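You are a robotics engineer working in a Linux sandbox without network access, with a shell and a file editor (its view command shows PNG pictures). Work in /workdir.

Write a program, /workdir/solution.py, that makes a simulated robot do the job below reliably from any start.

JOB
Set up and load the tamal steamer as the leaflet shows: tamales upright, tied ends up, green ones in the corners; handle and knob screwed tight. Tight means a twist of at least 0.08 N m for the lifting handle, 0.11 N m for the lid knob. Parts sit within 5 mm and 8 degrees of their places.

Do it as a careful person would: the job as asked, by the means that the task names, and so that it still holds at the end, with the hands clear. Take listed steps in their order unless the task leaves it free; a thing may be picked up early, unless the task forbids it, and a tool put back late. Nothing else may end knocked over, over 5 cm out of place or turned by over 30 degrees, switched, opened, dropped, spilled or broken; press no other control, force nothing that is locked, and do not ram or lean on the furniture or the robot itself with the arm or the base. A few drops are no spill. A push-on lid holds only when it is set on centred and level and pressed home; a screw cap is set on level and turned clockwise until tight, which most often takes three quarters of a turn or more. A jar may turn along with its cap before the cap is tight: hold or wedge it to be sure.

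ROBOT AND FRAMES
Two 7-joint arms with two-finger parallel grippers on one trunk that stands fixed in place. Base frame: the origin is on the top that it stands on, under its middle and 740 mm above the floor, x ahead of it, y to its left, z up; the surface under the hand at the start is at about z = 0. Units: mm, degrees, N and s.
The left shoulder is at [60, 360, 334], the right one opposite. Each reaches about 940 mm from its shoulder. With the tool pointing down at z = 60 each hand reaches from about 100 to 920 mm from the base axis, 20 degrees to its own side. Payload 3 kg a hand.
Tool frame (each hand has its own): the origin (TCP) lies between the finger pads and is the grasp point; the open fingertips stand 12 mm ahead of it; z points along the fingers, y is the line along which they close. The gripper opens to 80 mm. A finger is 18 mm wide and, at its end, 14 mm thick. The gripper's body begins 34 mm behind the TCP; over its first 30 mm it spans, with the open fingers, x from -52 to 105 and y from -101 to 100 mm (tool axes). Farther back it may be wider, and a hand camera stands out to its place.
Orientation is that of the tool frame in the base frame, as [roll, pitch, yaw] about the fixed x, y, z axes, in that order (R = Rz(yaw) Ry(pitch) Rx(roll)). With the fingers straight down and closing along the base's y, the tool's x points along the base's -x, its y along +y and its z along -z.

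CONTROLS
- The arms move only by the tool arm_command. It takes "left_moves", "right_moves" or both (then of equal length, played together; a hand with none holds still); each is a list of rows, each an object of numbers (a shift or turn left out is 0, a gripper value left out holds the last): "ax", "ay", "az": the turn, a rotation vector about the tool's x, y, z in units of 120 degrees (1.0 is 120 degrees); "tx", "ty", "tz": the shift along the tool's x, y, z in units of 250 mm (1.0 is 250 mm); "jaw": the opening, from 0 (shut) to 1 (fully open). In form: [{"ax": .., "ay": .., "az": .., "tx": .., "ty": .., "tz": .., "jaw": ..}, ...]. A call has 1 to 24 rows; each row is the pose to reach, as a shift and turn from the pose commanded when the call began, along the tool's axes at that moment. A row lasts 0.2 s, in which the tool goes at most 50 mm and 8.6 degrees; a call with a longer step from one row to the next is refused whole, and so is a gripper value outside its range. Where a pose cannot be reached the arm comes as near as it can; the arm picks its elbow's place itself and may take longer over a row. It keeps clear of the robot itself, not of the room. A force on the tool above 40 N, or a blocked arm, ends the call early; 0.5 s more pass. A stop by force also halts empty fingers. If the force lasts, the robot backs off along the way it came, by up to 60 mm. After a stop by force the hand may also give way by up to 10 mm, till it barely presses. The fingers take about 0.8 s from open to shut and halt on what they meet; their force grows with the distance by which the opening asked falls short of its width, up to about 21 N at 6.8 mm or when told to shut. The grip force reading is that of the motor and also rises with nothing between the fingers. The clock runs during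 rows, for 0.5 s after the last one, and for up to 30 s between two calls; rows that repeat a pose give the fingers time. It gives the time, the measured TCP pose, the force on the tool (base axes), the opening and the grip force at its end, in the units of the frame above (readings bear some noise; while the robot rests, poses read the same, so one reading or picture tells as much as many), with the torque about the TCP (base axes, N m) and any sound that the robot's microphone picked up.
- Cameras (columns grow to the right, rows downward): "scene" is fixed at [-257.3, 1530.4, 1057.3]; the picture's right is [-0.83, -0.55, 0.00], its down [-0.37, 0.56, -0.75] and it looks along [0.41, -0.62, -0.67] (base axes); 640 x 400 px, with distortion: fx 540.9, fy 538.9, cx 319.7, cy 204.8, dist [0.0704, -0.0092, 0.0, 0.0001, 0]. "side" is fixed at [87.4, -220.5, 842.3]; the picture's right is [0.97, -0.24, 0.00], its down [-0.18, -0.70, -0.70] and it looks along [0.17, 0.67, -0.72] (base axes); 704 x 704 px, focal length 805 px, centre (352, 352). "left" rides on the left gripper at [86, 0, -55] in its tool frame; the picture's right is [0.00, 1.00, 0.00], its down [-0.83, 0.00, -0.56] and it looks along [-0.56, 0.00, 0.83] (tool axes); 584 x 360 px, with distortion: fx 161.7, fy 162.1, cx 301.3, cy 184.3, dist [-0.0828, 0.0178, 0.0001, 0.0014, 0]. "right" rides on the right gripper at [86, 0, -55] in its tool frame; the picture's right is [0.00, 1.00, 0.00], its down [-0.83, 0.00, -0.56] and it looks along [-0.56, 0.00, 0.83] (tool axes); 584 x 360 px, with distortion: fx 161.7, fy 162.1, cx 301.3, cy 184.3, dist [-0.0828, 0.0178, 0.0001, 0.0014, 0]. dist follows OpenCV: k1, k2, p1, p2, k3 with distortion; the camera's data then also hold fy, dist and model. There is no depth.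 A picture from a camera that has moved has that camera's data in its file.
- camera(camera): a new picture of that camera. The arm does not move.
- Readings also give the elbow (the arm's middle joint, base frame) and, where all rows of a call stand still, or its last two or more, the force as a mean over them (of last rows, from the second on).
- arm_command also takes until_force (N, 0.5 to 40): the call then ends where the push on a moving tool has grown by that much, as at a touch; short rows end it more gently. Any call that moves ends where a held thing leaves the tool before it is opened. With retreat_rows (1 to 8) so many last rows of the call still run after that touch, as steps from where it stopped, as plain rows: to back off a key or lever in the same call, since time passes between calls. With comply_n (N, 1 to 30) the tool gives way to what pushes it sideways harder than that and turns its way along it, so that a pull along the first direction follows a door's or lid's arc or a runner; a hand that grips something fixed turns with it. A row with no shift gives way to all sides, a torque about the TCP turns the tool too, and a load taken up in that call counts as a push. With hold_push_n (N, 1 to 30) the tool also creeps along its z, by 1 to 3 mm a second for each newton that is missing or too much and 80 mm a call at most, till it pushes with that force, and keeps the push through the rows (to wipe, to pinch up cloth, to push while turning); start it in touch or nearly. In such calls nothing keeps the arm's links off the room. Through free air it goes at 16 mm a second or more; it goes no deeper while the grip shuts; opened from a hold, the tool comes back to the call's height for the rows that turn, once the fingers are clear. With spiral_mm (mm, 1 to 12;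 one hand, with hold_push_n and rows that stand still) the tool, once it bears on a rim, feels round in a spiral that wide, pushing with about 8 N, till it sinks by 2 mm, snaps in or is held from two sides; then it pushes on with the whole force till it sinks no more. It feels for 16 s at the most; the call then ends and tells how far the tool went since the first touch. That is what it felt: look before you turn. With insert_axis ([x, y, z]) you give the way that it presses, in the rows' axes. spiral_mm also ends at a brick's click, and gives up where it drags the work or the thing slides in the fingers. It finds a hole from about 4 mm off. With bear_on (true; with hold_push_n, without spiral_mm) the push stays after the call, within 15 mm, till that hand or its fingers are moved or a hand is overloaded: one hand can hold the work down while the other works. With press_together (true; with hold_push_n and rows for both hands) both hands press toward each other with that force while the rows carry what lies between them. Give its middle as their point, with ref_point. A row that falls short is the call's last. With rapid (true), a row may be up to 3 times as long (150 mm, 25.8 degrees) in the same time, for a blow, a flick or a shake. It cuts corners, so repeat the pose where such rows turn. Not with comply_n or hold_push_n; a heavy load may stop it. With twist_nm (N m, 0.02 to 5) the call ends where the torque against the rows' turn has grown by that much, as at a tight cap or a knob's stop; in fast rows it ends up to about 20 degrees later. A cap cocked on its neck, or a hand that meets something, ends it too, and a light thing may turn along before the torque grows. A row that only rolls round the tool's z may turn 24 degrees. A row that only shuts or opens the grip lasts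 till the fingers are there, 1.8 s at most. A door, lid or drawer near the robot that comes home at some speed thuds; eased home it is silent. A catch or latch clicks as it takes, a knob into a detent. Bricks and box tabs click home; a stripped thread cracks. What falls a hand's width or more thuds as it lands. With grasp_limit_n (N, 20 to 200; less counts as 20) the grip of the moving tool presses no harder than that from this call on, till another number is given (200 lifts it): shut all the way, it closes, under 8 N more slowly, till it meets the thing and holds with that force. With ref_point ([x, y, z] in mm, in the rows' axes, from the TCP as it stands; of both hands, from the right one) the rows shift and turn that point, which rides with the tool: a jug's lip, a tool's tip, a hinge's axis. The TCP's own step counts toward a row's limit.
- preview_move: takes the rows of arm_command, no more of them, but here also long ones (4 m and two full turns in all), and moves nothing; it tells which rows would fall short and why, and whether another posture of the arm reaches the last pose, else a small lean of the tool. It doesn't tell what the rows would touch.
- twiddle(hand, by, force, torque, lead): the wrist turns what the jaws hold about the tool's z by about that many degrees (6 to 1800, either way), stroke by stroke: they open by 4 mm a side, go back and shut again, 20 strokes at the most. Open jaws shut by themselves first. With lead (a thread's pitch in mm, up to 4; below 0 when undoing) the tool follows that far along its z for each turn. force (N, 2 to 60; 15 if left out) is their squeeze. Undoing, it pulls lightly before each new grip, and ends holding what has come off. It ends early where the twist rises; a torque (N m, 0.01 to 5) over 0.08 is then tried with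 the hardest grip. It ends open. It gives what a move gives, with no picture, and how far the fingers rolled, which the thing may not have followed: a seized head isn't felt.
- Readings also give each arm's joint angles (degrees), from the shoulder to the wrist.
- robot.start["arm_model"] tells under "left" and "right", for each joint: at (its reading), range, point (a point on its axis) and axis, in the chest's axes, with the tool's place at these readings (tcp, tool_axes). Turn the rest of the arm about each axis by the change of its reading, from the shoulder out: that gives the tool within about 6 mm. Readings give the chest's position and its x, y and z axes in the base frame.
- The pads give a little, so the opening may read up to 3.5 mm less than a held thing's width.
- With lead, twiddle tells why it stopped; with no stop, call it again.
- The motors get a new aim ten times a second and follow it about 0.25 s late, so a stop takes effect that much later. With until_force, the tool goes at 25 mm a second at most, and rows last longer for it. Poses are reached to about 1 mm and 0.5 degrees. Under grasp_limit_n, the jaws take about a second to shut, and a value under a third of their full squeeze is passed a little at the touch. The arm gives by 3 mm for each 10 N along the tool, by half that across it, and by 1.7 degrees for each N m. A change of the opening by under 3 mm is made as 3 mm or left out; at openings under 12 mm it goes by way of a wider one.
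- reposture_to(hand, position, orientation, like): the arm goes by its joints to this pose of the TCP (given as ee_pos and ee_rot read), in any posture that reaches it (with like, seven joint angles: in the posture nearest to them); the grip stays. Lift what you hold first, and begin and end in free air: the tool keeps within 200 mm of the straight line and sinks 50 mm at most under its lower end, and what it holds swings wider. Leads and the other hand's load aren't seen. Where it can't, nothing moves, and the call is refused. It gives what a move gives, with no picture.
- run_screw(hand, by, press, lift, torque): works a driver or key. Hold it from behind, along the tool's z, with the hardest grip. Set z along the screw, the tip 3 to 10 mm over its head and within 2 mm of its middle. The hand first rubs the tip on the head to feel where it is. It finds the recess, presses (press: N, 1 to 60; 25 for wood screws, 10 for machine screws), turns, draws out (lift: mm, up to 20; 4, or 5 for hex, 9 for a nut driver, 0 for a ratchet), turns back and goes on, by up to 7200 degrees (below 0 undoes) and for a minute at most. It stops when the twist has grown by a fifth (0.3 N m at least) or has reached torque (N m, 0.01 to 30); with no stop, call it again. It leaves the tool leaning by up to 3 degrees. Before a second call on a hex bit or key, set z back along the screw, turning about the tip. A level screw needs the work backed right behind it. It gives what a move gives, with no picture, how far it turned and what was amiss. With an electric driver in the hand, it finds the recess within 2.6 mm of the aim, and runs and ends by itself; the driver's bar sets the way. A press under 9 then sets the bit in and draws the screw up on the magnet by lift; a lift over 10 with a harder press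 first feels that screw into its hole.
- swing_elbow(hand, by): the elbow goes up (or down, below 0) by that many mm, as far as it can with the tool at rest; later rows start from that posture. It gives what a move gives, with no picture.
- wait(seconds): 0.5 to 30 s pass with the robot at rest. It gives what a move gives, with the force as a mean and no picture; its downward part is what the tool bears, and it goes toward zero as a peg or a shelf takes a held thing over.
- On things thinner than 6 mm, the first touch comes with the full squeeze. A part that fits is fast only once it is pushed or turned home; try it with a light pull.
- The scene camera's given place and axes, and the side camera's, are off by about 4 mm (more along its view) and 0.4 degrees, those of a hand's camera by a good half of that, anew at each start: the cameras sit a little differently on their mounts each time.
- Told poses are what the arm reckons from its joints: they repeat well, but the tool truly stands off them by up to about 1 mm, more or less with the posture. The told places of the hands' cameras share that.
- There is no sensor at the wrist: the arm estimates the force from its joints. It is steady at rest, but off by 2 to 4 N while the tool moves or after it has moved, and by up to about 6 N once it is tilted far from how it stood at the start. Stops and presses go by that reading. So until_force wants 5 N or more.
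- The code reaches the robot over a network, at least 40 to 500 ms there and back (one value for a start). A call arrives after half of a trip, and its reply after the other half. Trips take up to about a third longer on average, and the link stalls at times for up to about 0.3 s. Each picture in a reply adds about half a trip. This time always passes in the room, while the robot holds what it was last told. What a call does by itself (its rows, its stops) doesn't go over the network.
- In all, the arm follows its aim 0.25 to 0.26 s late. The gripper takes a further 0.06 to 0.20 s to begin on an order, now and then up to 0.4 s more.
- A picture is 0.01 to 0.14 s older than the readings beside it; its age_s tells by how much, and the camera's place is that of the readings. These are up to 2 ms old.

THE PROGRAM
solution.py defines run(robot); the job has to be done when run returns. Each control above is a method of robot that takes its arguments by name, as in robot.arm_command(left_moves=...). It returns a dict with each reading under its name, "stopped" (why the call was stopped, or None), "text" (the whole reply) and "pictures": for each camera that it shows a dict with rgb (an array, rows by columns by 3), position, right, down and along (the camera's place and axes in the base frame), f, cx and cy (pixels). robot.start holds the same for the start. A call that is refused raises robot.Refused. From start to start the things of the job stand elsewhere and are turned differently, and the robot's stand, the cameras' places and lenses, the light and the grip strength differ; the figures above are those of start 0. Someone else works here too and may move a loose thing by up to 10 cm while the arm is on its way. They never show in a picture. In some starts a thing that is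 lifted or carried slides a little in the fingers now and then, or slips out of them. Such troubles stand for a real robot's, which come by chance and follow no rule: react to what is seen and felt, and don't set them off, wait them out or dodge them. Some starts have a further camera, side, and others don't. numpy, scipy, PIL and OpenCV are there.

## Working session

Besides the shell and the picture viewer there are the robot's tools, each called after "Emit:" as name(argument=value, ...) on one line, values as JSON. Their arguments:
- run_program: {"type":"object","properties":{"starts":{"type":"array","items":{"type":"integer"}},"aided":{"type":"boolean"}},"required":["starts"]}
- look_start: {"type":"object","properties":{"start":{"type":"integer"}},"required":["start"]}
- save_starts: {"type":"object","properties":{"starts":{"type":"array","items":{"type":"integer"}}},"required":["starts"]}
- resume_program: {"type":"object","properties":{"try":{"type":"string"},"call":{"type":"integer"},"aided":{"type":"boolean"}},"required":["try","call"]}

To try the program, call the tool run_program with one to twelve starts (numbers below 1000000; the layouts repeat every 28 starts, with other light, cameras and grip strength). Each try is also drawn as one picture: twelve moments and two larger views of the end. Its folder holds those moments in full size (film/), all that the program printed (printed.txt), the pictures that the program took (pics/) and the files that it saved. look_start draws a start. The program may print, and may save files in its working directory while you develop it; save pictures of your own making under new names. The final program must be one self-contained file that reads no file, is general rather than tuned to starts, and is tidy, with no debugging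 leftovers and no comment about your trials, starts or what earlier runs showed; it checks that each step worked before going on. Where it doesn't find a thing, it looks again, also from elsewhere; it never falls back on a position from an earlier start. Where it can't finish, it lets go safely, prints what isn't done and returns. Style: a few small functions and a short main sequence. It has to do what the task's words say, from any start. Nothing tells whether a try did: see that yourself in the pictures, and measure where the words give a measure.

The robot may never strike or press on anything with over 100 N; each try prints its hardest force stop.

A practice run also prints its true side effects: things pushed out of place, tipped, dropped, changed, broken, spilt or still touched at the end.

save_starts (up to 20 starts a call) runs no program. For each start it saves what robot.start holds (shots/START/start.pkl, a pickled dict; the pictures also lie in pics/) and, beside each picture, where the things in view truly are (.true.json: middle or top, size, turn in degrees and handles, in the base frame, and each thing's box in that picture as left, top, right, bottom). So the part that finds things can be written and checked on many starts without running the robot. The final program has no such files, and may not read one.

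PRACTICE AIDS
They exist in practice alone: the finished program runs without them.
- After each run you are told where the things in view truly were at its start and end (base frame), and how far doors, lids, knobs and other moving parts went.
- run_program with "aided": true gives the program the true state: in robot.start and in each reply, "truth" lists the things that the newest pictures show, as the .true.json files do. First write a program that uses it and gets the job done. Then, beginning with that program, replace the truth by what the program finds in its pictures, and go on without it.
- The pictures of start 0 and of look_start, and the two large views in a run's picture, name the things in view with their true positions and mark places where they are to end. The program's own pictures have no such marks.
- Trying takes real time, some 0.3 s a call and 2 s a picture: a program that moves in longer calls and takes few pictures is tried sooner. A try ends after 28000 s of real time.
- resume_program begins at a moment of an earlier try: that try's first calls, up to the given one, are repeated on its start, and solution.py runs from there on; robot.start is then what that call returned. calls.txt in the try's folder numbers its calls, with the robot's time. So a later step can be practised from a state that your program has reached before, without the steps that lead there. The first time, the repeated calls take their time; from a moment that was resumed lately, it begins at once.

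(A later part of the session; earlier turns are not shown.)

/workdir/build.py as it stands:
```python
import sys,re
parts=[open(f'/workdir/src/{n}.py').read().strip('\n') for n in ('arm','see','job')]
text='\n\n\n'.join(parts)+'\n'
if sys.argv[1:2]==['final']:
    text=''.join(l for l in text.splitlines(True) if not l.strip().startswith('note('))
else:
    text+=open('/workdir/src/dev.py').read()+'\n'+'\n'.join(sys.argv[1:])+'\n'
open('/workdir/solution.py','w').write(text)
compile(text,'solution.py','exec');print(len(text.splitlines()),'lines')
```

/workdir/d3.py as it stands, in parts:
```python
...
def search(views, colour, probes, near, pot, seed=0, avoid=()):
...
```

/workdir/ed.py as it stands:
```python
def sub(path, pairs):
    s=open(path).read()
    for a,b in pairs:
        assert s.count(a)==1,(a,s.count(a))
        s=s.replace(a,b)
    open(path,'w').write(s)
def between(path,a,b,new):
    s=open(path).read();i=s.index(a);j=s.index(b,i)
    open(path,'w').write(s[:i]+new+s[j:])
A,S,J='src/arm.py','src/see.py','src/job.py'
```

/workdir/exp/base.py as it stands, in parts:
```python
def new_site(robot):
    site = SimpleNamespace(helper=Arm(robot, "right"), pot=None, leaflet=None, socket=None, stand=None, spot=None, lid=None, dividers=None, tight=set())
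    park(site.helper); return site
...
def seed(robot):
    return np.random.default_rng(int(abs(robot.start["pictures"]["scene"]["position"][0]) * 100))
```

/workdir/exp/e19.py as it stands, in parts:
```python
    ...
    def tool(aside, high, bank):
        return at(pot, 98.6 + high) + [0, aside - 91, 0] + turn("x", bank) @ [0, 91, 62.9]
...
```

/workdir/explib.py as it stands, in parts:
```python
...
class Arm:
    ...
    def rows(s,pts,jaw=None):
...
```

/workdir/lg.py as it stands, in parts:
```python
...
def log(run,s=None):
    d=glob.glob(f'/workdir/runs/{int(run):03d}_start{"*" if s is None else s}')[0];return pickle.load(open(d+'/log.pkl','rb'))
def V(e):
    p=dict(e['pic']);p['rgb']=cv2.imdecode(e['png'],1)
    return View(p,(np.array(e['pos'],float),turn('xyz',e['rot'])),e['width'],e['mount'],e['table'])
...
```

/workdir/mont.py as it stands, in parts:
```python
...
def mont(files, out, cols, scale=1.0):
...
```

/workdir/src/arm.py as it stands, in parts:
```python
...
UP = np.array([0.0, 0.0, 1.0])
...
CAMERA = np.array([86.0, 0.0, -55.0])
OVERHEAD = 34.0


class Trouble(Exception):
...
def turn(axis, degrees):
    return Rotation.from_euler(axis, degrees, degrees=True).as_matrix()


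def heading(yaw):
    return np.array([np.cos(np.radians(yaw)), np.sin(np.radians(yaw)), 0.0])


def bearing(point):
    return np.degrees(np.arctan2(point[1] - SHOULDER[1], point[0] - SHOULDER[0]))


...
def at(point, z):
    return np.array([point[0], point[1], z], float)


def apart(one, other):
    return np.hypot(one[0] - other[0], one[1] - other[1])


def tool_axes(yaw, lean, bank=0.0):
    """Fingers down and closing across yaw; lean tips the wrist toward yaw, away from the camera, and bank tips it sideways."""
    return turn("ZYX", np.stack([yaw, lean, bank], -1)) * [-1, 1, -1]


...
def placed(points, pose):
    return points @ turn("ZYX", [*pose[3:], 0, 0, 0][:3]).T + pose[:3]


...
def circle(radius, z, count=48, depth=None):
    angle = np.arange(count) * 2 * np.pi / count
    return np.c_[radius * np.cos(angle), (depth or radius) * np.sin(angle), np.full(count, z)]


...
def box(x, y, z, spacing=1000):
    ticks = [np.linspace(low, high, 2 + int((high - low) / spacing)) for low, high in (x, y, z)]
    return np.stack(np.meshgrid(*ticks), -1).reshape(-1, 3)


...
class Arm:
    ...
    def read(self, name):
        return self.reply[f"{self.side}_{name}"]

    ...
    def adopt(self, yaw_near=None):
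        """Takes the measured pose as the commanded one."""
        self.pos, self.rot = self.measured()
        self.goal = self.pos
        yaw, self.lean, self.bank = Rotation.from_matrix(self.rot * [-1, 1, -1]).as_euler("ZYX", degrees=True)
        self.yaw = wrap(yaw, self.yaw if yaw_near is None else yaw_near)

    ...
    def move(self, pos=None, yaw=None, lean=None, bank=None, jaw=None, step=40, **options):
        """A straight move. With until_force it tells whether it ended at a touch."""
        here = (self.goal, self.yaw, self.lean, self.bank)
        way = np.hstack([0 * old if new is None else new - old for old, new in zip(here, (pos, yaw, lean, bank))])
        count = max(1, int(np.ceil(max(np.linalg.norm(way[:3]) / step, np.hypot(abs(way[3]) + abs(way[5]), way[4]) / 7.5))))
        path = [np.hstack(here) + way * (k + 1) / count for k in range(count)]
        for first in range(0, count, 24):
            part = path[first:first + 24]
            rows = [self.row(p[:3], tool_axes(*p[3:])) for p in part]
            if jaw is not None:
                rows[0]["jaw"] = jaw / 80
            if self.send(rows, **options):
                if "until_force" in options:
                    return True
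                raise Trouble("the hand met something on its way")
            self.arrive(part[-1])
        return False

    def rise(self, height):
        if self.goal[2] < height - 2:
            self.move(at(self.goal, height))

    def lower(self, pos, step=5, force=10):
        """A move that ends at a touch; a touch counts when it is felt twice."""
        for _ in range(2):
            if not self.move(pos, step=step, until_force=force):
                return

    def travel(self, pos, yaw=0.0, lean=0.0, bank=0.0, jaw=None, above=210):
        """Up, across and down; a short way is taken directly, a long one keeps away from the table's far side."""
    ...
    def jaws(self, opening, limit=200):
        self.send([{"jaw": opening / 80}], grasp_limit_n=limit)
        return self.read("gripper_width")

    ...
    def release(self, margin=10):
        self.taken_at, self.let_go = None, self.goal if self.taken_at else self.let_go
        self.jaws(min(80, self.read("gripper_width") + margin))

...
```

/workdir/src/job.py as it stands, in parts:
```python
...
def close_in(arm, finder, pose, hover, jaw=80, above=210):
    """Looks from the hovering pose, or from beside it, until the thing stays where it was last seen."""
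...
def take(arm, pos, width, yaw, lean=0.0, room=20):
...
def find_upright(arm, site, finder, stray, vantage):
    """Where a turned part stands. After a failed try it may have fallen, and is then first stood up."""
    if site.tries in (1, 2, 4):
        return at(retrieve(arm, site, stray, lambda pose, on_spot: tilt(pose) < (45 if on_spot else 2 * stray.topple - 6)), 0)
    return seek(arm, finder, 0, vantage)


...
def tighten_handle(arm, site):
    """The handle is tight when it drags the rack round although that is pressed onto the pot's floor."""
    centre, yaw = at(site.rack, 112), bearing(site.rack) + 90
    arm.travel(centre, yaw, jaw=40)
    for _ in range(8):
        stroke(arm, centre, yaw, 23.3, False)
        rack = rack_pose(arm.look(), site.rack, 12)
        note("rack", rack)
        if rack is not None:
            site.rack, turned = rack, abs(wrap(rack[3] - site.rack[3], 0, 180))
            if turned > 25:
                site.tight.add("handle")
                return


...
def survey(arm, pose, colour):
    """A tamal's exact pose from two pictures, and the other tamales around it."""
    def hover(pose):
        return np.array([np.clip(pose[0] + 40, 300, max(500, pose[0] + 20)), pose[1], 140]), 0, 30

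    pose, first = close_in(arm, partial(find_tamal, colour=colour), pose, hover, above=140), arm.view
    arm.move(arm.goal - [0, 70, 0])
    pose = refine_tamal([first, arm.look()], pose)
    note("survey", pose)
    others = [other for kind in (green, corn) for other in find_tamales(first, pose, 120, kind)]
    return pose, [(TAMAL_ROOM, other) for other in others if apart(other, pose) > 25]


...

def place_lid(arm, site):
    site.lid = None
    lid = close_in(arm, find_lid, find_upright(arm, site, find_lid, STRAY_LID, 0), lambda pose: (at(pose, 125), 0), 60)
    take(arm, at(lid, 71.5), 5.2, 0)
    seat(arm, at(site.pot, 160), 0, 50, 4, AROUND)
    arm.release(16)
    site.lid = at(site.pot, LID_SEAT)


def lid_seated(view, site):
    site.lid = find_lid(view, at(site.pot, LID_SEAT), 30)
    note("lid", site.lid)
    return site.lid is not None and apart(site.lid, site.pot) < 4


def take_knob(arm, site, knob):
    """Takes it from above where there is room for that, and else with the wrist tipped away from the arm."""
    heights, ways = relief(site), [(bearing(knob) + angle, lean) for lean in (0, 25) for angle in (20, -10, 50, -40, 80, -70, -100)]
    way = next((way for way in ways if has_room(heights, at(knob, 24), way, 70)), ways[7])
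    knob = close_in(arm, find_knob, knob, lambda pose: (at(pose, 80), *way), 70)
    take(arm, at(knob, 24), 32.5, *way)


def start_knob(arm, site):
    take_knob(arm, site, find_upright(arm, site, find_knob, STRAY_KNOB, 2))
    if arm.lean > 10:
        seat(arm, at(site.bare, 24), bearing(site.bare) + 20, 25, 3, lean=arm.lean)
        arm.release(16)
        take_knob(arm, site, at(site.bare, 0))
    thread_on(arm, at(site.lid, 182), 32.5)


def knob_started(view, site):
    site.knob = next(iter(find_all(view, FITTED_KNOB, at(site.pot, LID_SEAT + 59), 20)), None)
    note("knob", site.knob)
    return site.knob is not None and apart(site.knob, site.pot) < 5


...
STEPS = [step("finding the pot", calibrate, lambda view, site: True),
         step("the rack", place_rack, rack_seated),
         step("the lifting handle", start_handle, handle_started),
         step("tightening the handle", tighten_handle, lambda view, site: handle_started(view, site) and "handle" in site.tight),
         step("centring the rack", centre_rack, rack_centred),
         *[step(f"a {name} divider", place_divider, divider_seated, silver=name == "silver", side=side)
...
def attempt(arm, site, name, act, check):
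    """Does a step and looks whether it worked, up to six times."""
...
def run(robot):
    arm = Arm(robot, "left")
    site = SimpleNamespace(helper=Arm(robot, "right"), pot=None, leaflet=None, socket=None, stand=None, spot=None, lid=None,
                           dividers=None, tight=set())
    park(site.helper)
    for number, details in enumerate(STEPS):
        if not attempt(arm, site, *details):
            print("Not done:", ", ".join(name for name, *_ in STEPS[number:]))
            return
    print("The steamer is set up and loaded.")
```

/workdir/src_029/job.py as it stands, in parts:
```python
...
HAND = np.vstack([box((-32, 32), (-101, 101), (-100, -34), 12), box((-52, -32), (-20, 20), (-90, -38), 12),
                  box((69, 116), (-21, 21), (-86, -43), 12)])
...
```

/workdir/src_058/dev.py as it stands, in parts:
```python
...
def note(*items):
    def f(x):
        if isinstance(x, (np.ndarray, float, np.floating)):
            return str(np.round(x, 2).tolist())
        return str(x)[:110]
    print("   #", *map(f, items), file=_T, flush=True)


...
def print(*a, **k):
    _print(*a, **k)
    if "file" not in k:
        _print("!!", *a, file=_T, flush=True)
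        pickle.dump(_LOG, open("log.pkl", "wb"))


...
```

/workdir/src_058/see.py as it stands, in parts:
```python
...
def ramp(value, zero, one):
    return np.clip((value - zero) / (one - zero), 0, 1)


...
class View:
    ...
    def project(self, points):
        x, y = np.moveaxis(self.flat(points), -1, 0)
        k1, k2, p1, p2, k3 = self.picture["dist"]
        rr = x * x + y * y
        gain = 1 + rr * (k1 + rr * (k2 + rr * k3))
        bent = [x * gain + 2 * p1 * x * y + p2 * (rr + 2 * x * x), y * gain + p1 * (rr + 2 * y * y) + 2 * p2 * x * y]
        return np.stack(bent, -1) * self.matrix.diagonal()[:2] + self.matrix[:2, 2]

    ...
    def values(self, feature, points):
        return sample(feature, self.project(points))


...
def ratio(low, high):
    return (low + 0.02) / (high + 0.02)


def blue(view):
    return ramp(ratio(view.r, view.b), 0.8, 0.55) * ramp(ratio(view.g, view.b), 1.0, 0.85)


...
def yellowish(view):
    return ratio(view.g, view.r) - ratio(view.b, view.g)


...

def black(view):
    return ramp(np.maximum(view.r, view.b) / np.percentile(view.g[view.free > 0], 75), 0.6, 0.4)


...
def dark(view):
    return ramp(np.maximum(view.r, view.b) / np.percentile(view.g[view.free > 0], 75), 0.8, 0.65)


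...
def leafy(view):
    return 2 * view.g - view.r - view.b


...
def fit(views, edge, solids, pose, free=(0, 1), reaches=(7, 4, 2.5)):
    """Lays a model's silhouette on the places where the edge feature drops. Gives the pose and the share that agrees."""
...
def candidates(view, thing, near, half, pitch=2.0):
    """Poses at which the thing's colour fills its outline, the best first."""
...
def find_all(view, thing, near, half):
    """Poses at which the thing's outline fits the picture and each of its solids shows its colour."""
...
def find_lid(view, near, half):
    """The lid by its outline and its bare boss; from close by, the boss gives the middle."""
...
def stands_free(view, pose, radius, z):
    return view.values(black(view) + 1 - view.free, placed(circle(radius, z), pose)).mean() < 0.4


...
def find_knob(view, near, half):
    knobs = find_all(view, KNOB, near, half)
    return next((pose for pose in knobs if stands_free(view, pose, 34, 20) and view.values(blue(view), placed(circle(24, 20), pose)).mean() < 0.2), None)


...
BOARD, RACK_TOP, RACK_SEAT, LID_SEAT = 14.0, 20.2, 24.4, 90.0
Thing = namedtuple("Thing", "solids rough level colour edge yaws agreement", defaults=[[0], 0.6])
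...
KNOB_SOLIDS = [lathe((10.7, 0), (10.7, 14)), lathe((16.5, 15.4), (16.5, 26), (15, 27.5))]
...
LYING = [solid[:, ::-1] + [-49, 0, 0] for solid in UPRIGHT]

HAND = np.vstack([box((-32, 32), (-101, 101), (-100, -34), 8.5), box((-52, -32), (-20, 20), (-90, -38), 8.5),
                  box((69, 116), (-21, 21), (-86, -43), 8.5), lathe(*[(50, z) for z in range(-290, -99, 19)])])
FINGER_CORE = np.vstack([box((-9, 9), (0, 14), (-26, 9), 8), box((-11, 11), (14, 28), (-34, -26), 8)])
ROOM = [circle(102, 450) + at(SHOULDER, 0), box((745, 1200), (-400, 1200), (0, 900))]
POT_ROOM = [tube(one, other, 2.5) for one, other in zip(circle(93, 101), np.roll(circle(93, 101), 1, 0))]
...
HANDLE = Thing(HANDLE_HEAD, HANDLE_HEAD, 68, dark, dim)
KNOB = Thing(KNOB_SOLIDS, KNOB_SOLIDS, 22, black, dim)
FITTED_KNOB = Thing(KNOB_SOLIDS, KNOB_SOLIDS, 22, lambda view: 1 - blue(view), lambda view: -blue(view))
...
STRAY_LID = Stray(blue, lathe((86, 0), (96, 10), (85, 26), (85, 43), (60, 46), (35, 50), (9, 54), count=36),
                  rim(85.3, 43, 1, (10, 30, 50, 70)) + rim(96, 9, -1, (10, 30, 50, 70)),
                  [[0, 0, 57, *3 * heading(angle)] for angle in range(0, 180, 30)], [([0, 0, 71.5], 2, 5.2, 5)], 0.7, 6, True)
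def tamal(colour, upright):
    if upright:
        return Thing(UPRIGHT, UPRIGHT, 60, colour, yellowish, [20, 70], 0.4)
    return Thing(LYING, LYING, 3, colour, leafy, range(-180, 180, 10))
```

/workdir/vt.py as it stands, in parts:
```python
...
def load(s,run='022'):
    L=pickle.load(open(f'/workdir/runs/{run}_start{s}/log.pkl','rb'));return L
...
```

View /workdir/v/a.png

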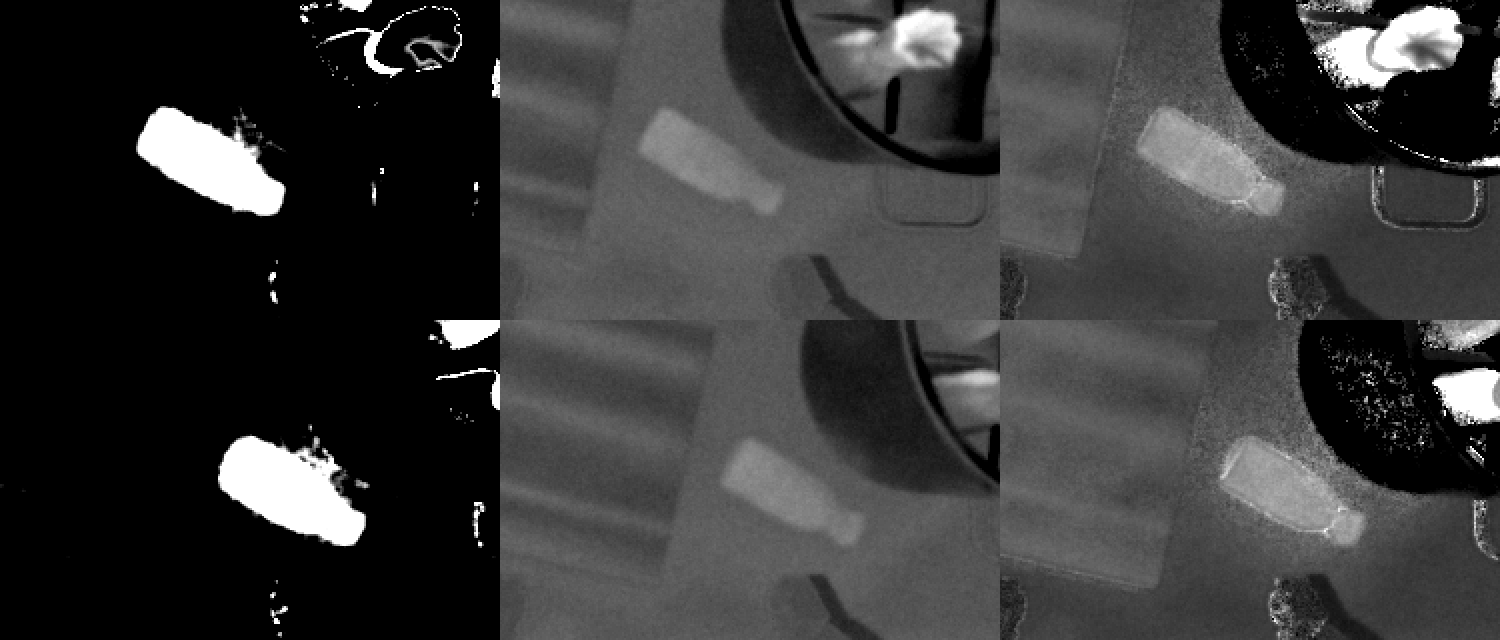

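```bash
cd /workdir && cat > g4.py <<'EOF'
from lg import *
import collections
R=collections.defaultdict(list)
edges=dict(leafy=leafy,l2=lambda v:2*leafy(v),yel=yellowish,both=lambda v:leafy(v)+yellowish(v),b2=lambda v:2*leafy(v)+0.5*yellowish(v))
for d in sorted(glob.glob('runs/04[68]_start*/log.pkl')):
    L=pickle.load(open(d,'rb'))
    idx=[k for k,e in enumerate(L) if e['tag']=='survey' and e['truth']]
    for k in idx[::3]:
        e=L[k]; colour=green if 'green' in e['step'] else corn
        T=[t for t in L[k-1]['truth'] if ('banana' if colour is green else 'corn') in t['name']]
        v0,v1=V(L[k-1]),V(e)
        t=min(T,key=lambda t:apart(t['centre'],v0.tool[0]-[40,0,0]));c=np.array(t['centre'],float)
        kind=('up' if c[2]>40 else 'board' if c[2]>22 else 'table',colour.__name__)
        for n,edge in edges.items():
            th=tamal(colour,False)._replace(edge=edge)
            best=None
            for g in candidates(v0,th,at(c,24),50):
                p,a=fit([v0],edge,th.solids,g,(0,1,3))
                filled=min(v0.values(colour(v0), placed((s + s.mean(0)) / 2, p)).mean() for s in th.solids)
                if filled>.55 and apart(p,c)<45 and (best is None or a>best[1]): best=(p,a)
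            if best is None: R[kind,n].append([0,np.nan,np.nan]); continue
            q=fit([v0,v1],edge,LYING,np.r_[best[0],0,0],(0,1,2,3,4),(7,5,3,2.5))[0]
            R[kind,n].append([best[1],apart(q,c),q[2]-c[2]])
for k in sorted(R):
    a=np.array(R[k]);print(k,len(a),'agree',np.percentile(a[:,0],(0,10,50,100)),'xy',np.nanpercentile(a[:,1],(50,100)),'z',np.nanpercentile(a[:,2],(0,50,100)))
EOF
time python3 g4.py 2>&1 | grep -v -i warn
```

```text
  return _nanquantile_unchecked(
(('board', 'corn'), 'b2') 35 agree [0.65 0.71 0.82 0.98] xy [1.36 3.79] z [-4.12  0.02  5.53]
(('board', 'corn'), 'both') 35 agree [0.61 0.68 0.78 0.91] xy [1.09 2.73] z [-3.87 -1.21  1.86]
(('board', 'corn'), 'l2') 35 agree [0.86 0.9  0.96 0.99] xy [0.95 2.9 ] z [-1.26  0.73  2.06]
(('board', 'corn'), 'leafy') 35 agree [0.86 0.9  0.96 0.99] xy [1.01 2.91] z [-1.16  0.61  2.08]
(('board', 'corn'), 'yel') 35 agree [0.65 0.76 0.84 0.93] xy [1.05 2.75] z [-3.7  -0.75  1.34]
(('board', 'green'), 'b2') 35 agree [0.9  0.92 0.96 0.99] xy [1.02 2.74] z [0.05 1.37 2.82]
(('board', 'green'), 'both') 35 agree [0.85 0.9  0.94 0.98] xy [0.97 2.72] z [-0.08  1.66  3.07]
(('board', 'green'), 'l2') 35 agree [0.89 0.95 0.99 1.  ] xy [0.98 2.79] z [-0.06  1.25  2.61]
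(('board', 'green'), 'leafy') 35 agree [0.89 0.95 0.99 1.  ] xy [0.97 2.79] z [-0.06  1.25  2.6 ]
(('board', 'green'), 'yel') 35 agree [0.84 0.86 0.91 0.95] xy [0.94 2.76] z [-0.81  1.69  2.95]
(('up', 'corn'), 'b2') 20 agree [0. 0. 0. 0.] xy [nan nan] z [nan nan nan]
(('up', 'corn'), 'both') 20 agree [0. 0. 0. 0.] xy [nan nan] z [nan nan nan]
(('up', 'corn'), 'l2') 20 agree [0. 0. 0. 0.] xy [nan nan] z [nan nan nan]
(('up', 'corn'), 'leafy') 20 agree [0. 0. 0. 0.] xy [nan nan] z [nan nan nan]
(('up', 'corn'), 'yel') 20 agree [0. 0. 0. 0.] xy [nan nan] z [nan nan nan]
(('up', 'green'), 'b2') 20 agree [0. 0. 0. 0.] xy [nan nan] z [nan nan nan]
(('up', 'green'), 'both') 20 agree [0. 0. 0. 0.] xy [nan nan] z [nan nan nan]
(('up', 'green'), 'l2') 20 agree [0. 0. 0. 0.] xy [nan nan] z [nan nan nan]
(('up', 'green'), 'leafy') 20 agree [0. 0. 0. 0.] xy [nan nan] z [nan nan nan]
(('up', 'green'), 'yel') 20 agree [0. 0. 0. 0.] xy [nan nan] z [nan nan nan]
real	1m53.170s
user	1m52.561s
sys	0m0.483s
```

```bash
cd /workdir && cat > q.py <<'EOF'
import glob,re,numpy as np,collections
n=0;R=collections.defaultdict(list)
for d in sorted(glob.glob('runs/0*_start*')):
    try: t=open(d+'/trace.txt').read().split('\n')
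    except: continue
    full=any('== the lid' in l or 'corn tamal' in l for l in t); n+=full
    pot=None
    for k,l in enumerate(t):
        m=re.search(r'# pot (\[.*\])',l)
        if m: pot=eval(m.group(1))
        if 'slipped out' in l and l.startswith('!!') and k>1:
            w=t[k-1].split()
            try: p=eval(w[4])
            except: continue
            R[l.split('with ')[1].split(':')[0].split()[-1]].append(f"{w[2].split('<')[-1][:6]}:{np.hypot(p[0]-pot[0],p[1]-pot[1]) if pot else 0:.0f},{p[2]:.0f}")
print(n,'long runs')
for k,v in R.items(): print(k,len(v),' '.join(v))
EOF
python3 q.py
```

```text
Traceback (most recent call last):
  File "/workdir/q.py", line 15, in <module>
    R[l.split('with ')[1].split(':')[0].split()[-1]].append(f"{w[2].split('<')[-1][:6]}:{np.hypot(p[0]-pot[0],p[1]-pot[1]) if pot else 0:.0f},{p[2]:.0f}")
      ~~~~~~~~~~~~~~~~^^^
IndexError: list index out of range
```

```bash
cd /workdir && for s in 102 103 111; do grep -B12 "green tamal: the grip missed" runs/059_start$s/trace.txt | grep -E "pinch|survey|way" | grep -v "^[0-9]* l travel" | cut -c1-110 | sed 's/ F .* w / w /' | tail -7; done; grep -A40 "== the knob" runs/059_start102/trace.txt | grep -E "lower|close" | cut -c1-90 | head -12;  grep -A22 "== the knob" runs/059_start104/trace.txt | cut -c1-90 | grep -v "^[0-9]"
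```

```text
577 l jaws<pinch n1 427.1,361.8,31.2 y-7 l30 w 28.1 0.1 q -2,23,2,140,-6,48,-2
578 l jaws<pinch n1 427.1,361.8,31.2 y-7 l30 w 14.3 0.0 q -2,23,2,140,-6,48,-2
   # pinch 14.01 14.3 0.0
580 l jaws<pinch n1 427.2,361.8,31.2 y-7 l30 w 28.1 0.0 q -2,23,2,140,-6,48,-2
581 l jaws<pinch n1 427.2,361.8,31.2 y-7 l30 w 11.1 0.1 q -2,23,2,140,-6,48,-2
   # pinch 11.11 11.1 0.1
582 l jaws<pinch n1 427.1,361.8,31.2 y-7 l30 w 28.1 0.0 q -2,23,2,140,-6,48,-2
415 l jaws<pinch n1 433.2,239.3,31.3 y-4 l30 w 28.1 0.1 q -19,30,32,135,-13,50,21
416 l jaws<pinch n1 433.1,239.4,31.3 y-4 l30 w 15.1 0.1 q -19,30,32,135,-13,50,21
   # pinch 15.7 15.1 0.1
417 l jaws<pinch n1 433.2,239.3,31.2 y-4 l30 w 28.1 0.0 q -19,30,32,135,-13,50,21
418 l jaws<pinch n1 433.1,239.3,31.2 y-4 l30 w 12.8 0.0 q -19,30,32,135,-13,50,21
   # pinch 12.8 12.8 0.0
419 l jaws<pinch n1 433.1,239.3,31.1 y-4 l30 w 27.8 0.0 q -19,30,32,135,-13,50,21
516 l jaws<pinch n1 389.5,309.2,31.1 y-3 l30 w 27.5 0.0 q -28,23,32,145,-15,46,16
517 l jaws<pinch n1 389.5,309.2,31.0 y-3 l30 w 15.5 0.0 q -28,23,32,145,-15,46,16
   # pinch 15.2 15.5 0.0
518 l jaws<pinch n1 389.4,309.2,30.9 y-3 l30 w 27.5 0.1 q -28,24,32,145,-15,46,16
521 l jaws<pinch n1 389.4,309.2,30.8 y-3 l30 w 12.5 0.0 q -28,24,32,145,-15,46,16
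   # pinch 13.2 12.5 0.0
522 l jaws<pinch n1 389.5,309.1,30.5 y-3 l30 w 27.5 0.0 q -28,24,32,145,-15,46,16
1029 l travel<close_in n13 132.3,642.3,209.7 y96 l25 F 2.4,-1.0,1.9 T -0.09 w 69.9 0.1 q -
1030 l travel<close_in n4 133.0,642.7,79.8 y96 l25 F 2.5,0.1,1.8 T 0.03 w 69.9 0.1 q -40,4
   # close [131.04, 642.48, 0.0, 0.0]
1035 l lower<reach_round n5 131.0,642.1,23.9 y96 l25 F 1.2,-1.1,1.4 T 0.03 w 52.1 0.1 q -4
1045 l lower<seat n9 209.1,915.8,31.6 y95 l25 F 1.7,-1.2,2.2 T 0.04 w 32.3 23.0 q -52,48,-
1046 l lower<seat n3 209.3,916.1,31.5 y95 l25 F 2.0,-1.1,2.2 T -0.09 w 32.3 23.4 q -52,48,
1056 l lower<seat n10 131.4,642.6,30.6 y96 l25 F 1.9,-1.5,3.2 T 0.14 w 32.3 22.8 q -39,17,
1057 l lower<seat n2 131.4,642.5,30.5 y96 l25 F 2.2,-1.1,3.0 T 0.07 w 32.3 23.5 q -39,17,-
== the knob {}
   look 103
   look 104
   # close [180.35, 696.84, 0.0, 0.0]
   look 105
   # close [180.93, 691.46, 0.0, 0.0]
   look 106
   # close None
   look 107
   # close None
   look 108
   # close None
!! Trouble with the knob: it was lost from sight.
   # 
```

```bash
cd /workdir && python3 lg.py 59_104 104 105 106 107; grep -A60 "== the knob" runs/059_start104/trace.txt | cut -c1-90 | grep -E "# (stray|pick|lay|close)" | tail -4
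```

```text
   # close None
   # close None
   # close None
   # stray [181.19, 715.17, 21.84, 75.0, 4.91, -2.16] 0.41 7
```

View /workdir/v/a.png

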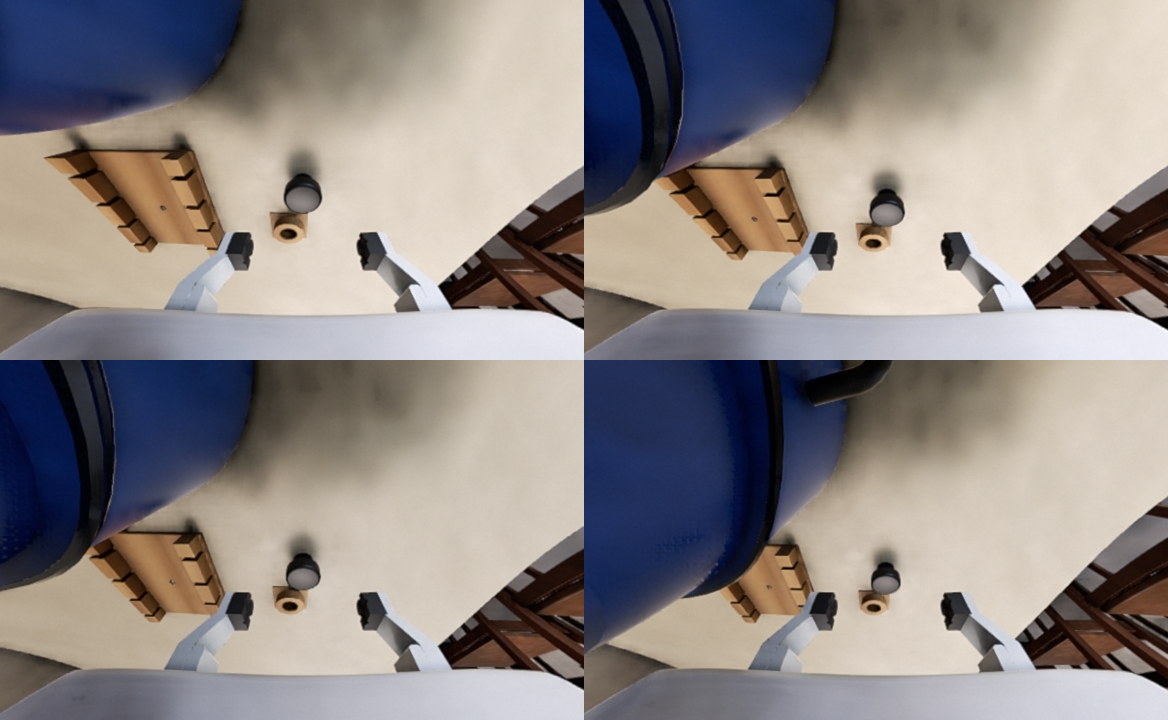

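```bash
cd /workdir && cat > g5.py <<'EOF'
from lg import *
import re,os
if not os.path.exists('knobs.pkl') or len(sys.argv)>1:
    S=[]
    for d in sorted(glob.glob('runs/0[3-9]*_start*/log.pkl')):
        t=open(d[:-7]+'trace.txt').read()
        if '== the knob' not in t: continue
        s=t.split('== the knob')[1].split('\n==')[0]
        m=re.search(r'jaws<take n1 (\S+) .* w 3[123]\.',s)
        if not m or 'on purpose' in s: continue
        L=pickle.load(open(d,'rb'))
        for k in re.findall(r'look (\d+)',s[:m.start()]):
            if L[int(k)]['tag'] in('close_in','look_down'): S.append((d[5:-8]+':'+k,L[int(k)],np.array(eval(m.group(1)))))
    pickle.dump(S,open('knobs.pkl','wb'))
S=pickle.load(open('knobs.pkl','rb'))
def glossy(view):
    return np.maximum(black(view), dark(view) * ramp(ratio(view.b, view.r), 1.02, 1.1)) * (1 - blue(view))
def filled(view):
    return cv2.morphologyEx(black(view), cv2.MORPH_CLOSE, cv2.getStructuringElement(cv2.MORPH_ELLIPSE, (25, 25)))
base=KNOB
for name,col in dict(black=black,glossy=glossy,dark=dark,filled=filled).items():
    KNOB=base._replace(colour=col); out=[]; E=[]
    for n,e,c in S:
        v=V(e); close=e['tag']=='close_in'
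        if not close and (apart(v.place,c)>330 or v.values(v.free,at(c,20)[None]).min()<1): continue
        p=find_knob(v,at(c,0)+[9,-7,0] if close else at(v.place,0),110 if close else 330)
        err=999 if p is None else apart(p,c)
        if err>(3 if close else 12): out.append(f"{n}{'c' if close else ''}:{err:.0f}")
        elif close: E.append(err)
    print(name,len(S),np.mean(E).round(2),out)
EOF
time python3 g5.py 2>&1 | tail -8
```

```text
black 85 0.48 ['048_start73:103c:999', '048_start73:104c:27', '048_start73:105c:999', '059_start104:104c:19', '059_start104:105c:23', '059_start104:106c:999', '059_start104:107c:23', '059_start104:108c:999', '059_start104:110:999', '059_start104:114:999', '059_start104:115:999', '059_start104:125c:999', '059_start104:126c:23', '059_start104:128c:49']
glossy 85 0.48 ['048_start73:103c:999', '048_start73:104c:27', '048_start73:105c:999', '059_start104:104c:19', '059_start104:105c:23', '059_start104:106c:999', '059_start104:107c:23', '059_start104:108c:999', '059_start104:110:999', '059_start104:114:999', '059_start104:115:999', '059_start104:125c:999', '059_start104:126c:23', '059_start104:128c:49']
dark 85 0.48 ['048_start73:103c:999', '048_start73:104c:27', '048_start73:105c:999', '059_start104:104c:19', '059_start104:105c:23', '059_start104:106c:999', '059_start104:107c:23', '059_start104:108c:999', '059_start104:110:999', '059_start104:114:999', '059_start104:115:999', '059_start104:125c:999', '059_start104:126c:23', '059_start104:128c:49']
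filled 85 0.48 ['048_start73:103c:999', '048_start73:104c:27', '048_start73:105c:999', '059_start104:104c:19', '059_start104:105c:23', '059_start104:106c:999', '059_start104:107c:23', '059_start104:108c:999', '059_start104:110:999', '059_start104:114:999', '059_start104:115:999', '059_start104:125c:999', '059_start104:126c:23', '059_start104:128c:49']
real	0m43.547s
user	0m42.604s
sys	0m0.996s
```

```bash
cd /workdir && sed -i 's/^    KNOB=base._replace/    import lg; lg.KNOB=base._replace/' g5.py && python3 g5.py 2>&1 | tail -8 | sed "s/_start//g; s/', '/ /g"; awk '/== the knob/{n++} n==1' runs/059_start104/trace.txt | grep -E "# (stray|pick|lay|close)|jaws<take|^!!" | cut -c1-70 | tail -9
```

```text
black 85 0.48 ['04873:103c:999 04873:104c:27 04873:105c:999 059104:104c:19 059104:105c:23 059104:106c:999 059104:107c:23 059104:108c:999 059104:110:999 059104:114:999 059104:115:999 059104:125c:999 059104:126c:23 059104:128c:49']
glossy 85 0.57 ['059104:105c:22 059104:106c:22 059104:107c:999 059104:110:999 059104:115:999']
dark 85 0.54 ['04669:104:199 059102:107:148 059104:105c:25 059104:106c:25 059104:107c:25 059104:110:140 059104:114:28 059104:115:999 059104:126c:25 059104:128c:25']
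filled 85 0.61 ['0450:110:135 04670:101:215 04873:102:126 059102:107:148 059104:104c:109 059104:108c:109 059104:110:999 059104:111:58 059104:112:58 059104:115:999 059105:112:172 059110:102:157']
   # stray [180.39, 715.89, 23.39, 33.87, 7.66, -20.6] 0.59 8
   # close None
   # close [194.9, 761.67, 0.0, 0.0]
   # close [180.61, 715.87, 0.0, 0.0]
   # close None
   # close [180.48, 715.59, 0.0, 0.0]
1023 l jaws<take n1 160.7,736.2,115.2 y91 l-0 F -2.2,-0.2,0.3 T 0.06 w
1027 l jaws<take n1 179.7,715.4,24.2 y91 l-0 F -1.2,-0.9,1.2 T 0.12 w 
!! The steamer is set up and loaded.
```

```bash
cd /workdir && cat > q.py <<'EOF'
from lg import *
S=pickle.load(open('knobs.pkl','rb')); ims=[]
def glossy(view):
    return np.maximum(black(view), dark(view) * ramp(ratio(view.b, view.r), 1.02, 1.1)) * (1 - blue(view))
def neutral(view):
    return dark(view) * ramp(ratio(view.b, view.r), 0.95, 1.05) * (1 - blue(view))
for n,e,c in S:
    if n in('059_start104:105','059_start104:107','048_start73:104','059_start104:110'):
        v=V(e);px=np.int32(v.project(at(c,20)));sl=np.s_[max(px[1]-40,0):px[1]+40,px[0]-40:px[0]+40]
        row=[np.asarray(v.picture['rgb'])[:,:,::-1]]+[cv2.cvtColor(np.uint8(np.clip(f,0,1)*255),cv2.COLOR_GRAY2BGR) for f in (glossy(v),neutral(v),ratio(v.b,v.r)-.5)]
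        ims+=[cv2.resize(np.ascontiguousarray(r[sl]),(200,200),interpolation=0) for r in row]
        print(n,fit([v],dim,KNOB_SOLIDS,at(c,0)),c)
mont(ims,'v/a.png',8)
EOF
python3 q.py
```

```text
048_start73:104 (array([134.76, 663.36,   0.  ]), np.float64(1.0)) [134.9 662.7  24.2]
059_start104:105 (array([180.75, 716.04,   0.  ]), np.float64(0.9066666666666666)) [179.7 715.4  24.2]
059_start104:107 (array([180.95, 716.09,   0.  ]), np.float64(0.9375)) [179.7 715.4  24.2]
059_start104:110 (array([180.54, 716.46,   0.  ]), np.float64(0.625)) [179.7 715.4  24.2]
```

View /workdir/v/a.png

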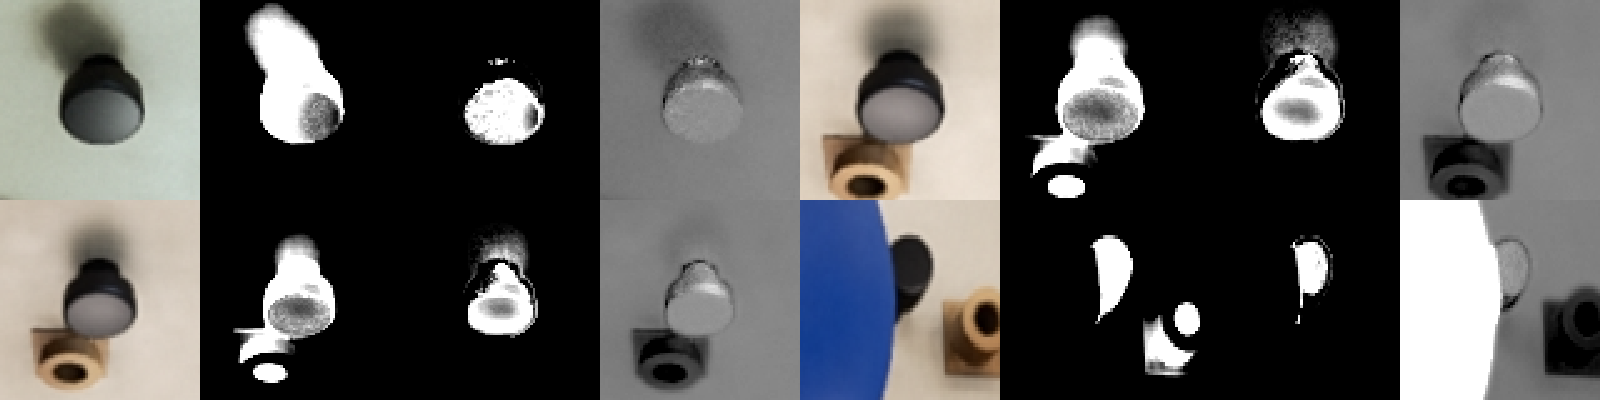

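```bash
cd /workdir && python3 - <<'EOF'
s=open('g5.py').read()
a=s.index('def glossy');b=s.index('base=KNOB')
s=s[:a]+'''def level(view): return np.maximum(view.r, view.b) / np.percentile(view.g[view.free > 0], 75)
def g1(view): return np.maximum(ramp(level(view),0.45,0.25), ramp(level(view),0.95,0.8) * ramp(ratio(view.b, view.r), 1.02, 1.1)) * (1 - blue(view))
def g2(view): return np.maximum(black(view), ramp(level(view),0.95,0.8) * ramp(ratio(view.b, view.r), 1.02, 1.1)) * (1 - blue(view))
def best_knob(view, near, half):
    import lg
    def clear(pose): return stands_free(view, pose, 34, 20) and view.values(blue(view), placed(circle(24, 20), pose)).mean() < 0.2
    for pose in find_all(view, lg.KNOB, near, half):
        pose = max((fit([view], dim, KNOB_SOLIDS, pose + np.r_[shift, 0]) for shift in [0*UP, *circle(16, 0, 6)]), key=lambda r: r[1])[0]
        if clear(pose): return pose
'''+s[b:]
s=s.replace("for name,col in dict(black=black,glossy=glossy,dark=dark,filled=filled).items():","for name,col,find_knob in [('g1',g1,find_knob),('g2',g2,find_knob),('g1b',g1,best_knob),('blackb',black,best_knob)]:")
open('g5.py','w').write(s)
EOF
python3 g5.py 2>&1 | tail -8 | sed "s/_start/_/g; s/', '/ /g"
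```

```text
g1 85 0.66 ['059_101:103c:999 059_104:110:999 059_104:115:999 059_109:101c:999']
g2 85 0.63 ['059_104:110:999 059_104:115:999']
g1b 85 0.66 ['059_101:103c:999 059_104:110:999 059_104:115:999 059_109:101c:999']
blackb 85 0.56 ['048_73:103c:999 048_73:105c:999 059_104:106c:999 059_104:108c:999 059_104:110:999 059_104:114:999 059_104:115:999 059_104:125c:999 059_104:128c:46']
```

```bash
cd /workdir && cat > e.py <<'EOF'
from ed import *
sub(S, [
('''def black(view):
    return ramp(np.maximum(view.r, view.b) / np.percentile(view.g[view.free > 0], 75), 0.6, 0.4)
''','''def brightness(view):
    return np.maximum(view.r, view.b) / np.percentile(view.g[view.free > 0], 75)


def black(view):
    return ramp(brightness(view), 0.6, 0.4)


def glossy_black(view):
    sheen = ramp(brightness(view), 0.95, 0.8) * ramp(ratio(view.b, view.r), 1.02, 1.1)
    return np.maximum(black(view), sheen) * (1 - blue(view))
'''),
('''    return ramp(np.maximum(view.r, view.b) / np.percentile(view.g[view.free > 0], 75), 0.8, 0.65)''','''    return ramp(brightness(view), 0.8, 0.65)'''),
('KNOB = Thing(KNOB_SOLIDS, KNOB_SOLIDS, 22, black, dim)','KNOB = Thing(KNOB_SOLIDS, KNOB_SOLIDS, 22, glossy_black, dim)'),
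('    return 2 * view.g - view.r - view.b','    return 2.5 * (2 * view.g - view.r - view.b)'),
('''HAND = np.vstack([box((-32, 32), (-101, 101), (-100, -34), 8.5)''','''HAND = np.vstack([box((-32, 32), (-101, 101), (-100, -34), 8.5)'''),
('box((745, 1200), (-400, 1200), (0, 900))','box((WALL - 15, 1200), (-400, 1200), (0, 900))'),
])
sub(A, [
('OVERHEAD = 34.0\n','OVERHEAD = 34.0\nWALL = 760.0\n'),
('''        for first in range(0, count, 24):
''','''        if max((p[:3] + HAND @ tool_axes(*p[3:]).T)[:, 0].max() for p in path) > WALL:
            raise Trouble("the wrist would come too near the wall")
        for first in range(0, count, 24):
'''),
])
sub(J, [
('''    def hover(pose):
        return np.array([np.clip(pose[0] + 40, 300, max(500, pose[0] + 20)), pose[1], 140]), 0, 30
''','''    def hover(pose):
        x, y = pose[:2]
        return (np.array([np.clip(x + 40, 300, max(500, x + 20)), y, 140]), 0, 30) if x < 545 else (np.array([min(x, 640), y - 40, 140]), -90, 30)
'''),
('arm.move(arm.goal - [0, 70, 0])','arm.move(arm.goal - 70 * heading(arm.yaw + 90))'),
('bearing(site.bare) + 20, 25, 3, lean=arm.lean)','bearing(site.bare) + 20, 25, 12, lean=arm.lean)'),
('site.knob = next(iter(find_all(view, FITTED_KNOB, at(site.pot, LID_SEAT + 59), 20)), None)','site.knob = next(iter(find_all(view, FITTED_KNOB, site.lid + 59 * UP, 20)), None)'),
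('return site.knob is not None and apart(site.knob, site.pot) < 5','return site.knob is not None and apart(site.knob, site.lid) < 5'),
])
between(J,'def place_lid(','def take_knob(','''def feel_lid(arm, lid):
    """The lid's place, with its height as the shut fingertips feel it on the stud."""
    arm.travel(at(lid, LID_SEAT + 105), jaw=0)
    arm.lower(at(lid, LID_SEAT + 72), step=3, force=6)
    note("felt", arm.goal[2] - 80.3)
    return at(lid, arm.goal[2] - 80.3)


def hook_lid(arm, pot, overshoot):
    """Dips one side of the lid's skirt into the pot, centres it by pushing that side against the wall, and levels it."""
    def tool(aside, high, bank):
        return at(pot, 98.6 + high) + [0, aside - 91, 0] + turn("x", bank) @ [0, 91, 62.9]

    arm.travel(tool(7, 32, 8), bank=8)
    arm.lower(tool(7, 2, 8), step=4, force=6)
    arm.move(tool(-overshoot, 2, 8), step=2)
    arm.move(tool(-overshoot, 2, 0), bank=0, step=2)
    arm.lower(tool(-overshoot, -4, 0), step=2, force=6)


def place_lid(arm, site):
    lid, site.lid = find_upright(arm, site, find_lid, STRAY_LID, 0) if site.lid is None else site.lid, None
    lid = close_in(arm, find_lid, lid, lambda pose: (pose[:3] + 125 * UP, 0), 60)
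    if lid[2] > 0:
        lid = feel_lid(arm, lid)
        arm.rise(200)
    take(arm, lid[:3] + 71.5 * UP, 5.2, 0)
    hook_lid(arm, site.pot, 4 + 2 * site.tries)
    arm.release(16)
    site.lid = at(arm.goal, LID_SEAT)
    arm.rise(195)
    if abs(feel_lid(arm, site.lid)[2] - LID_SEAT) < 2.7:
        site.tight.add("lid")


def lid_seated(view, site):
    lid = find_lid(view, at(site.pot, LID_SEAT), 30)
    site.lid = lid if lid is None else lid[:3]
    note("lid", site.lid)
    return lid is not None and "lid" in site.tight


''')
s=open(J).read().replace('site.tight','site.home').replace('tight=set()','home=set()');open(J,'w').write(s)
s=open('exp/base.py').read().replace('tight=set()','home=set()');open('exp/base.py','w').write(s)
EOF
python3 e.py && grep -n "site.lid" src/job.py | cut -c1-150; cat exp/e16.py
```

```text
12:    things = [(ROOM, np.zeros(3)), (POT_ROOM, site.pot), (LEAFLET, site.leaflet), (STAND, site.stand), (LID_SOLIDS, site.lid),
85:    view = arm.look_down(at(site.pot, 270 if site.lid is None else 330) + 15 * heading(90 + 100 * site.tries), 90)
86:    pot = find_pot(view, site.pot, 110) if site.lid is None else None
611:    lid, site.lid = find_upright(arm, site, find_lid, STRAY_LID, 0) if site.lid is None else site.lid, None
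619:    site.lid = at(arm.goal, LID_SEAT)
621:    if abs(feel_lid(arm, site.lid)[2] - LID_SEAT) < 2.7:
627:    site.lid = lid if lid is None else lid[:3]
628:    note("lid", site.lid)
646:    thread_on(arm, at(site.lid, 182), 32.5)
650:    site.knob = next(iter(find_all(view, FITTED_KNOB, site.lid + 59 * UP, 20)), None)
652:    return site.knob is not None and apart(site.knob, site.lid) < 5
def new_site(robot):
    site = SimpleNamespace(helper=Arm(robot, "right"), pot=None, leaflet=None, socket=None, stand=None, spot=None, lid=None, dividers={}, tight=set())
    park(site.helper); return site
def drop_once(rng, low=200, hi=0.9):
    plain, f = Arm.send, rng.uniform(0, hi)
    def send(self, rows, **o):
        if self.taken_at and self.goal[2] > low:
            Arm.send = plain
            rows[int(f * len(rows))]["jaw"] = min(1, (self.read("gripper_width") + 12) / 80)
            plain(self, rows, **o); self.adopt(); self.taken_at = None; self.let_go = self.goal
            raise Trouble("let go on purpose")
        return plain(self, rows, **o)
    Arm.send = send
def _run(robot):
    arm = Arm(robot, "left"); site = new_site(robot)
    rng = np.random.default_rng(int(abs(robot.start["pictures"]["scene"]["position"][0]) * 100))
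    for d in STEPS[:3]:
        attempt(arm, site, *d)
    drops = [(0, 2), (1, 2), (2, 3), (1, 3)][rng.integers(4)]
    for k, d in enumerate(STEPS[5:9]):
        if k in drops: drop_once(rng)
        if not attempt(arm, site, *d): print("FAILED", k); break
        if k == drops[1]: break
```

```bash
cd /workdir && cat > e.py <<'EOF'
from ed import *
sub(J, [
('''    arm.travel(at(lid, LID_SEAT + 105), jaw=0)
''','''    arm.travel(at(lid, LID_SEAT + 105))
    arm.jaws(0)
'''),
('''    if lid[2] > 0:
        lid = feel_lid(arm, lid)
        arm.rise(200)
    take(arm, lid[:3] + 71.5 * UP, 5.2, 0)
''','''    take(arm, (feel_lid(arm, lid) if lid[2] > 0 else lid[:3]) + 71.5 * UP, 5.2, 0)
'''),
('''    arm.rise(195)
    if abs(feel''','''    if abs(feel'''),
('''    lid = find_lid(view, at(site.pot, LID_SEAT), 30)
    site.lid = lid if lid is None else lid[:3]
''','''    site.lid = find_lid(view, at(site.pot, LID_SEAT), 30)
'''),
('return lid is not None and "lid" in site.home','return site.lid is not None and "lid" in site.home'),
('site.lid + 59 * UP, 20)','at(site.lid, LID_SEAT + 59), 20)'),
])
EOF
python3 e.py; cat > exp/e20.py <<'EOF'
def drop_at(rng, phase):
    plain = Arm.send; count = [0]
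    def send(self, rows, **o):
        if self.taken_at and len(rows) > 3 and self.side == "left":
            count[0] += 1
            if count[0] > phase:
                Arm.send = plain
                k = int(rng.uniform(0.1, 0.8) * len(rows))
                rows[k]["jaw"] = min(1, (self.read("gripper_width") + 10) / 80)
                plain(self, rows[:k + 3], **o); self.adopt(); self.taken_at = None; self.let_go = self.goal
                raise Trouble(f"let go on purpose {phase}")
        return plain(self, rows, **o)
    Arm.send = send
    return plain
def _run(robot):
    arm = Arm(robot, "left"); site = new_site(robot); rng = seed(robot)
    drops = list(rng.choice(range(9, 17), 3, replace=False))
    for k, d in enumerate(STEPS):
        plain = drop_at(rng, int(rng.choice([1, 2, 4, 5, 5, 6, 6, 7]))) if k in drops else Arm.send
        if not attempt(arm, site, *d): print("FAILED", k); break
        Arm.send = plain
EOF
python3 build.py "$(cat exp/base.py exp/e20.py)"
```

```text
1545 lines
```

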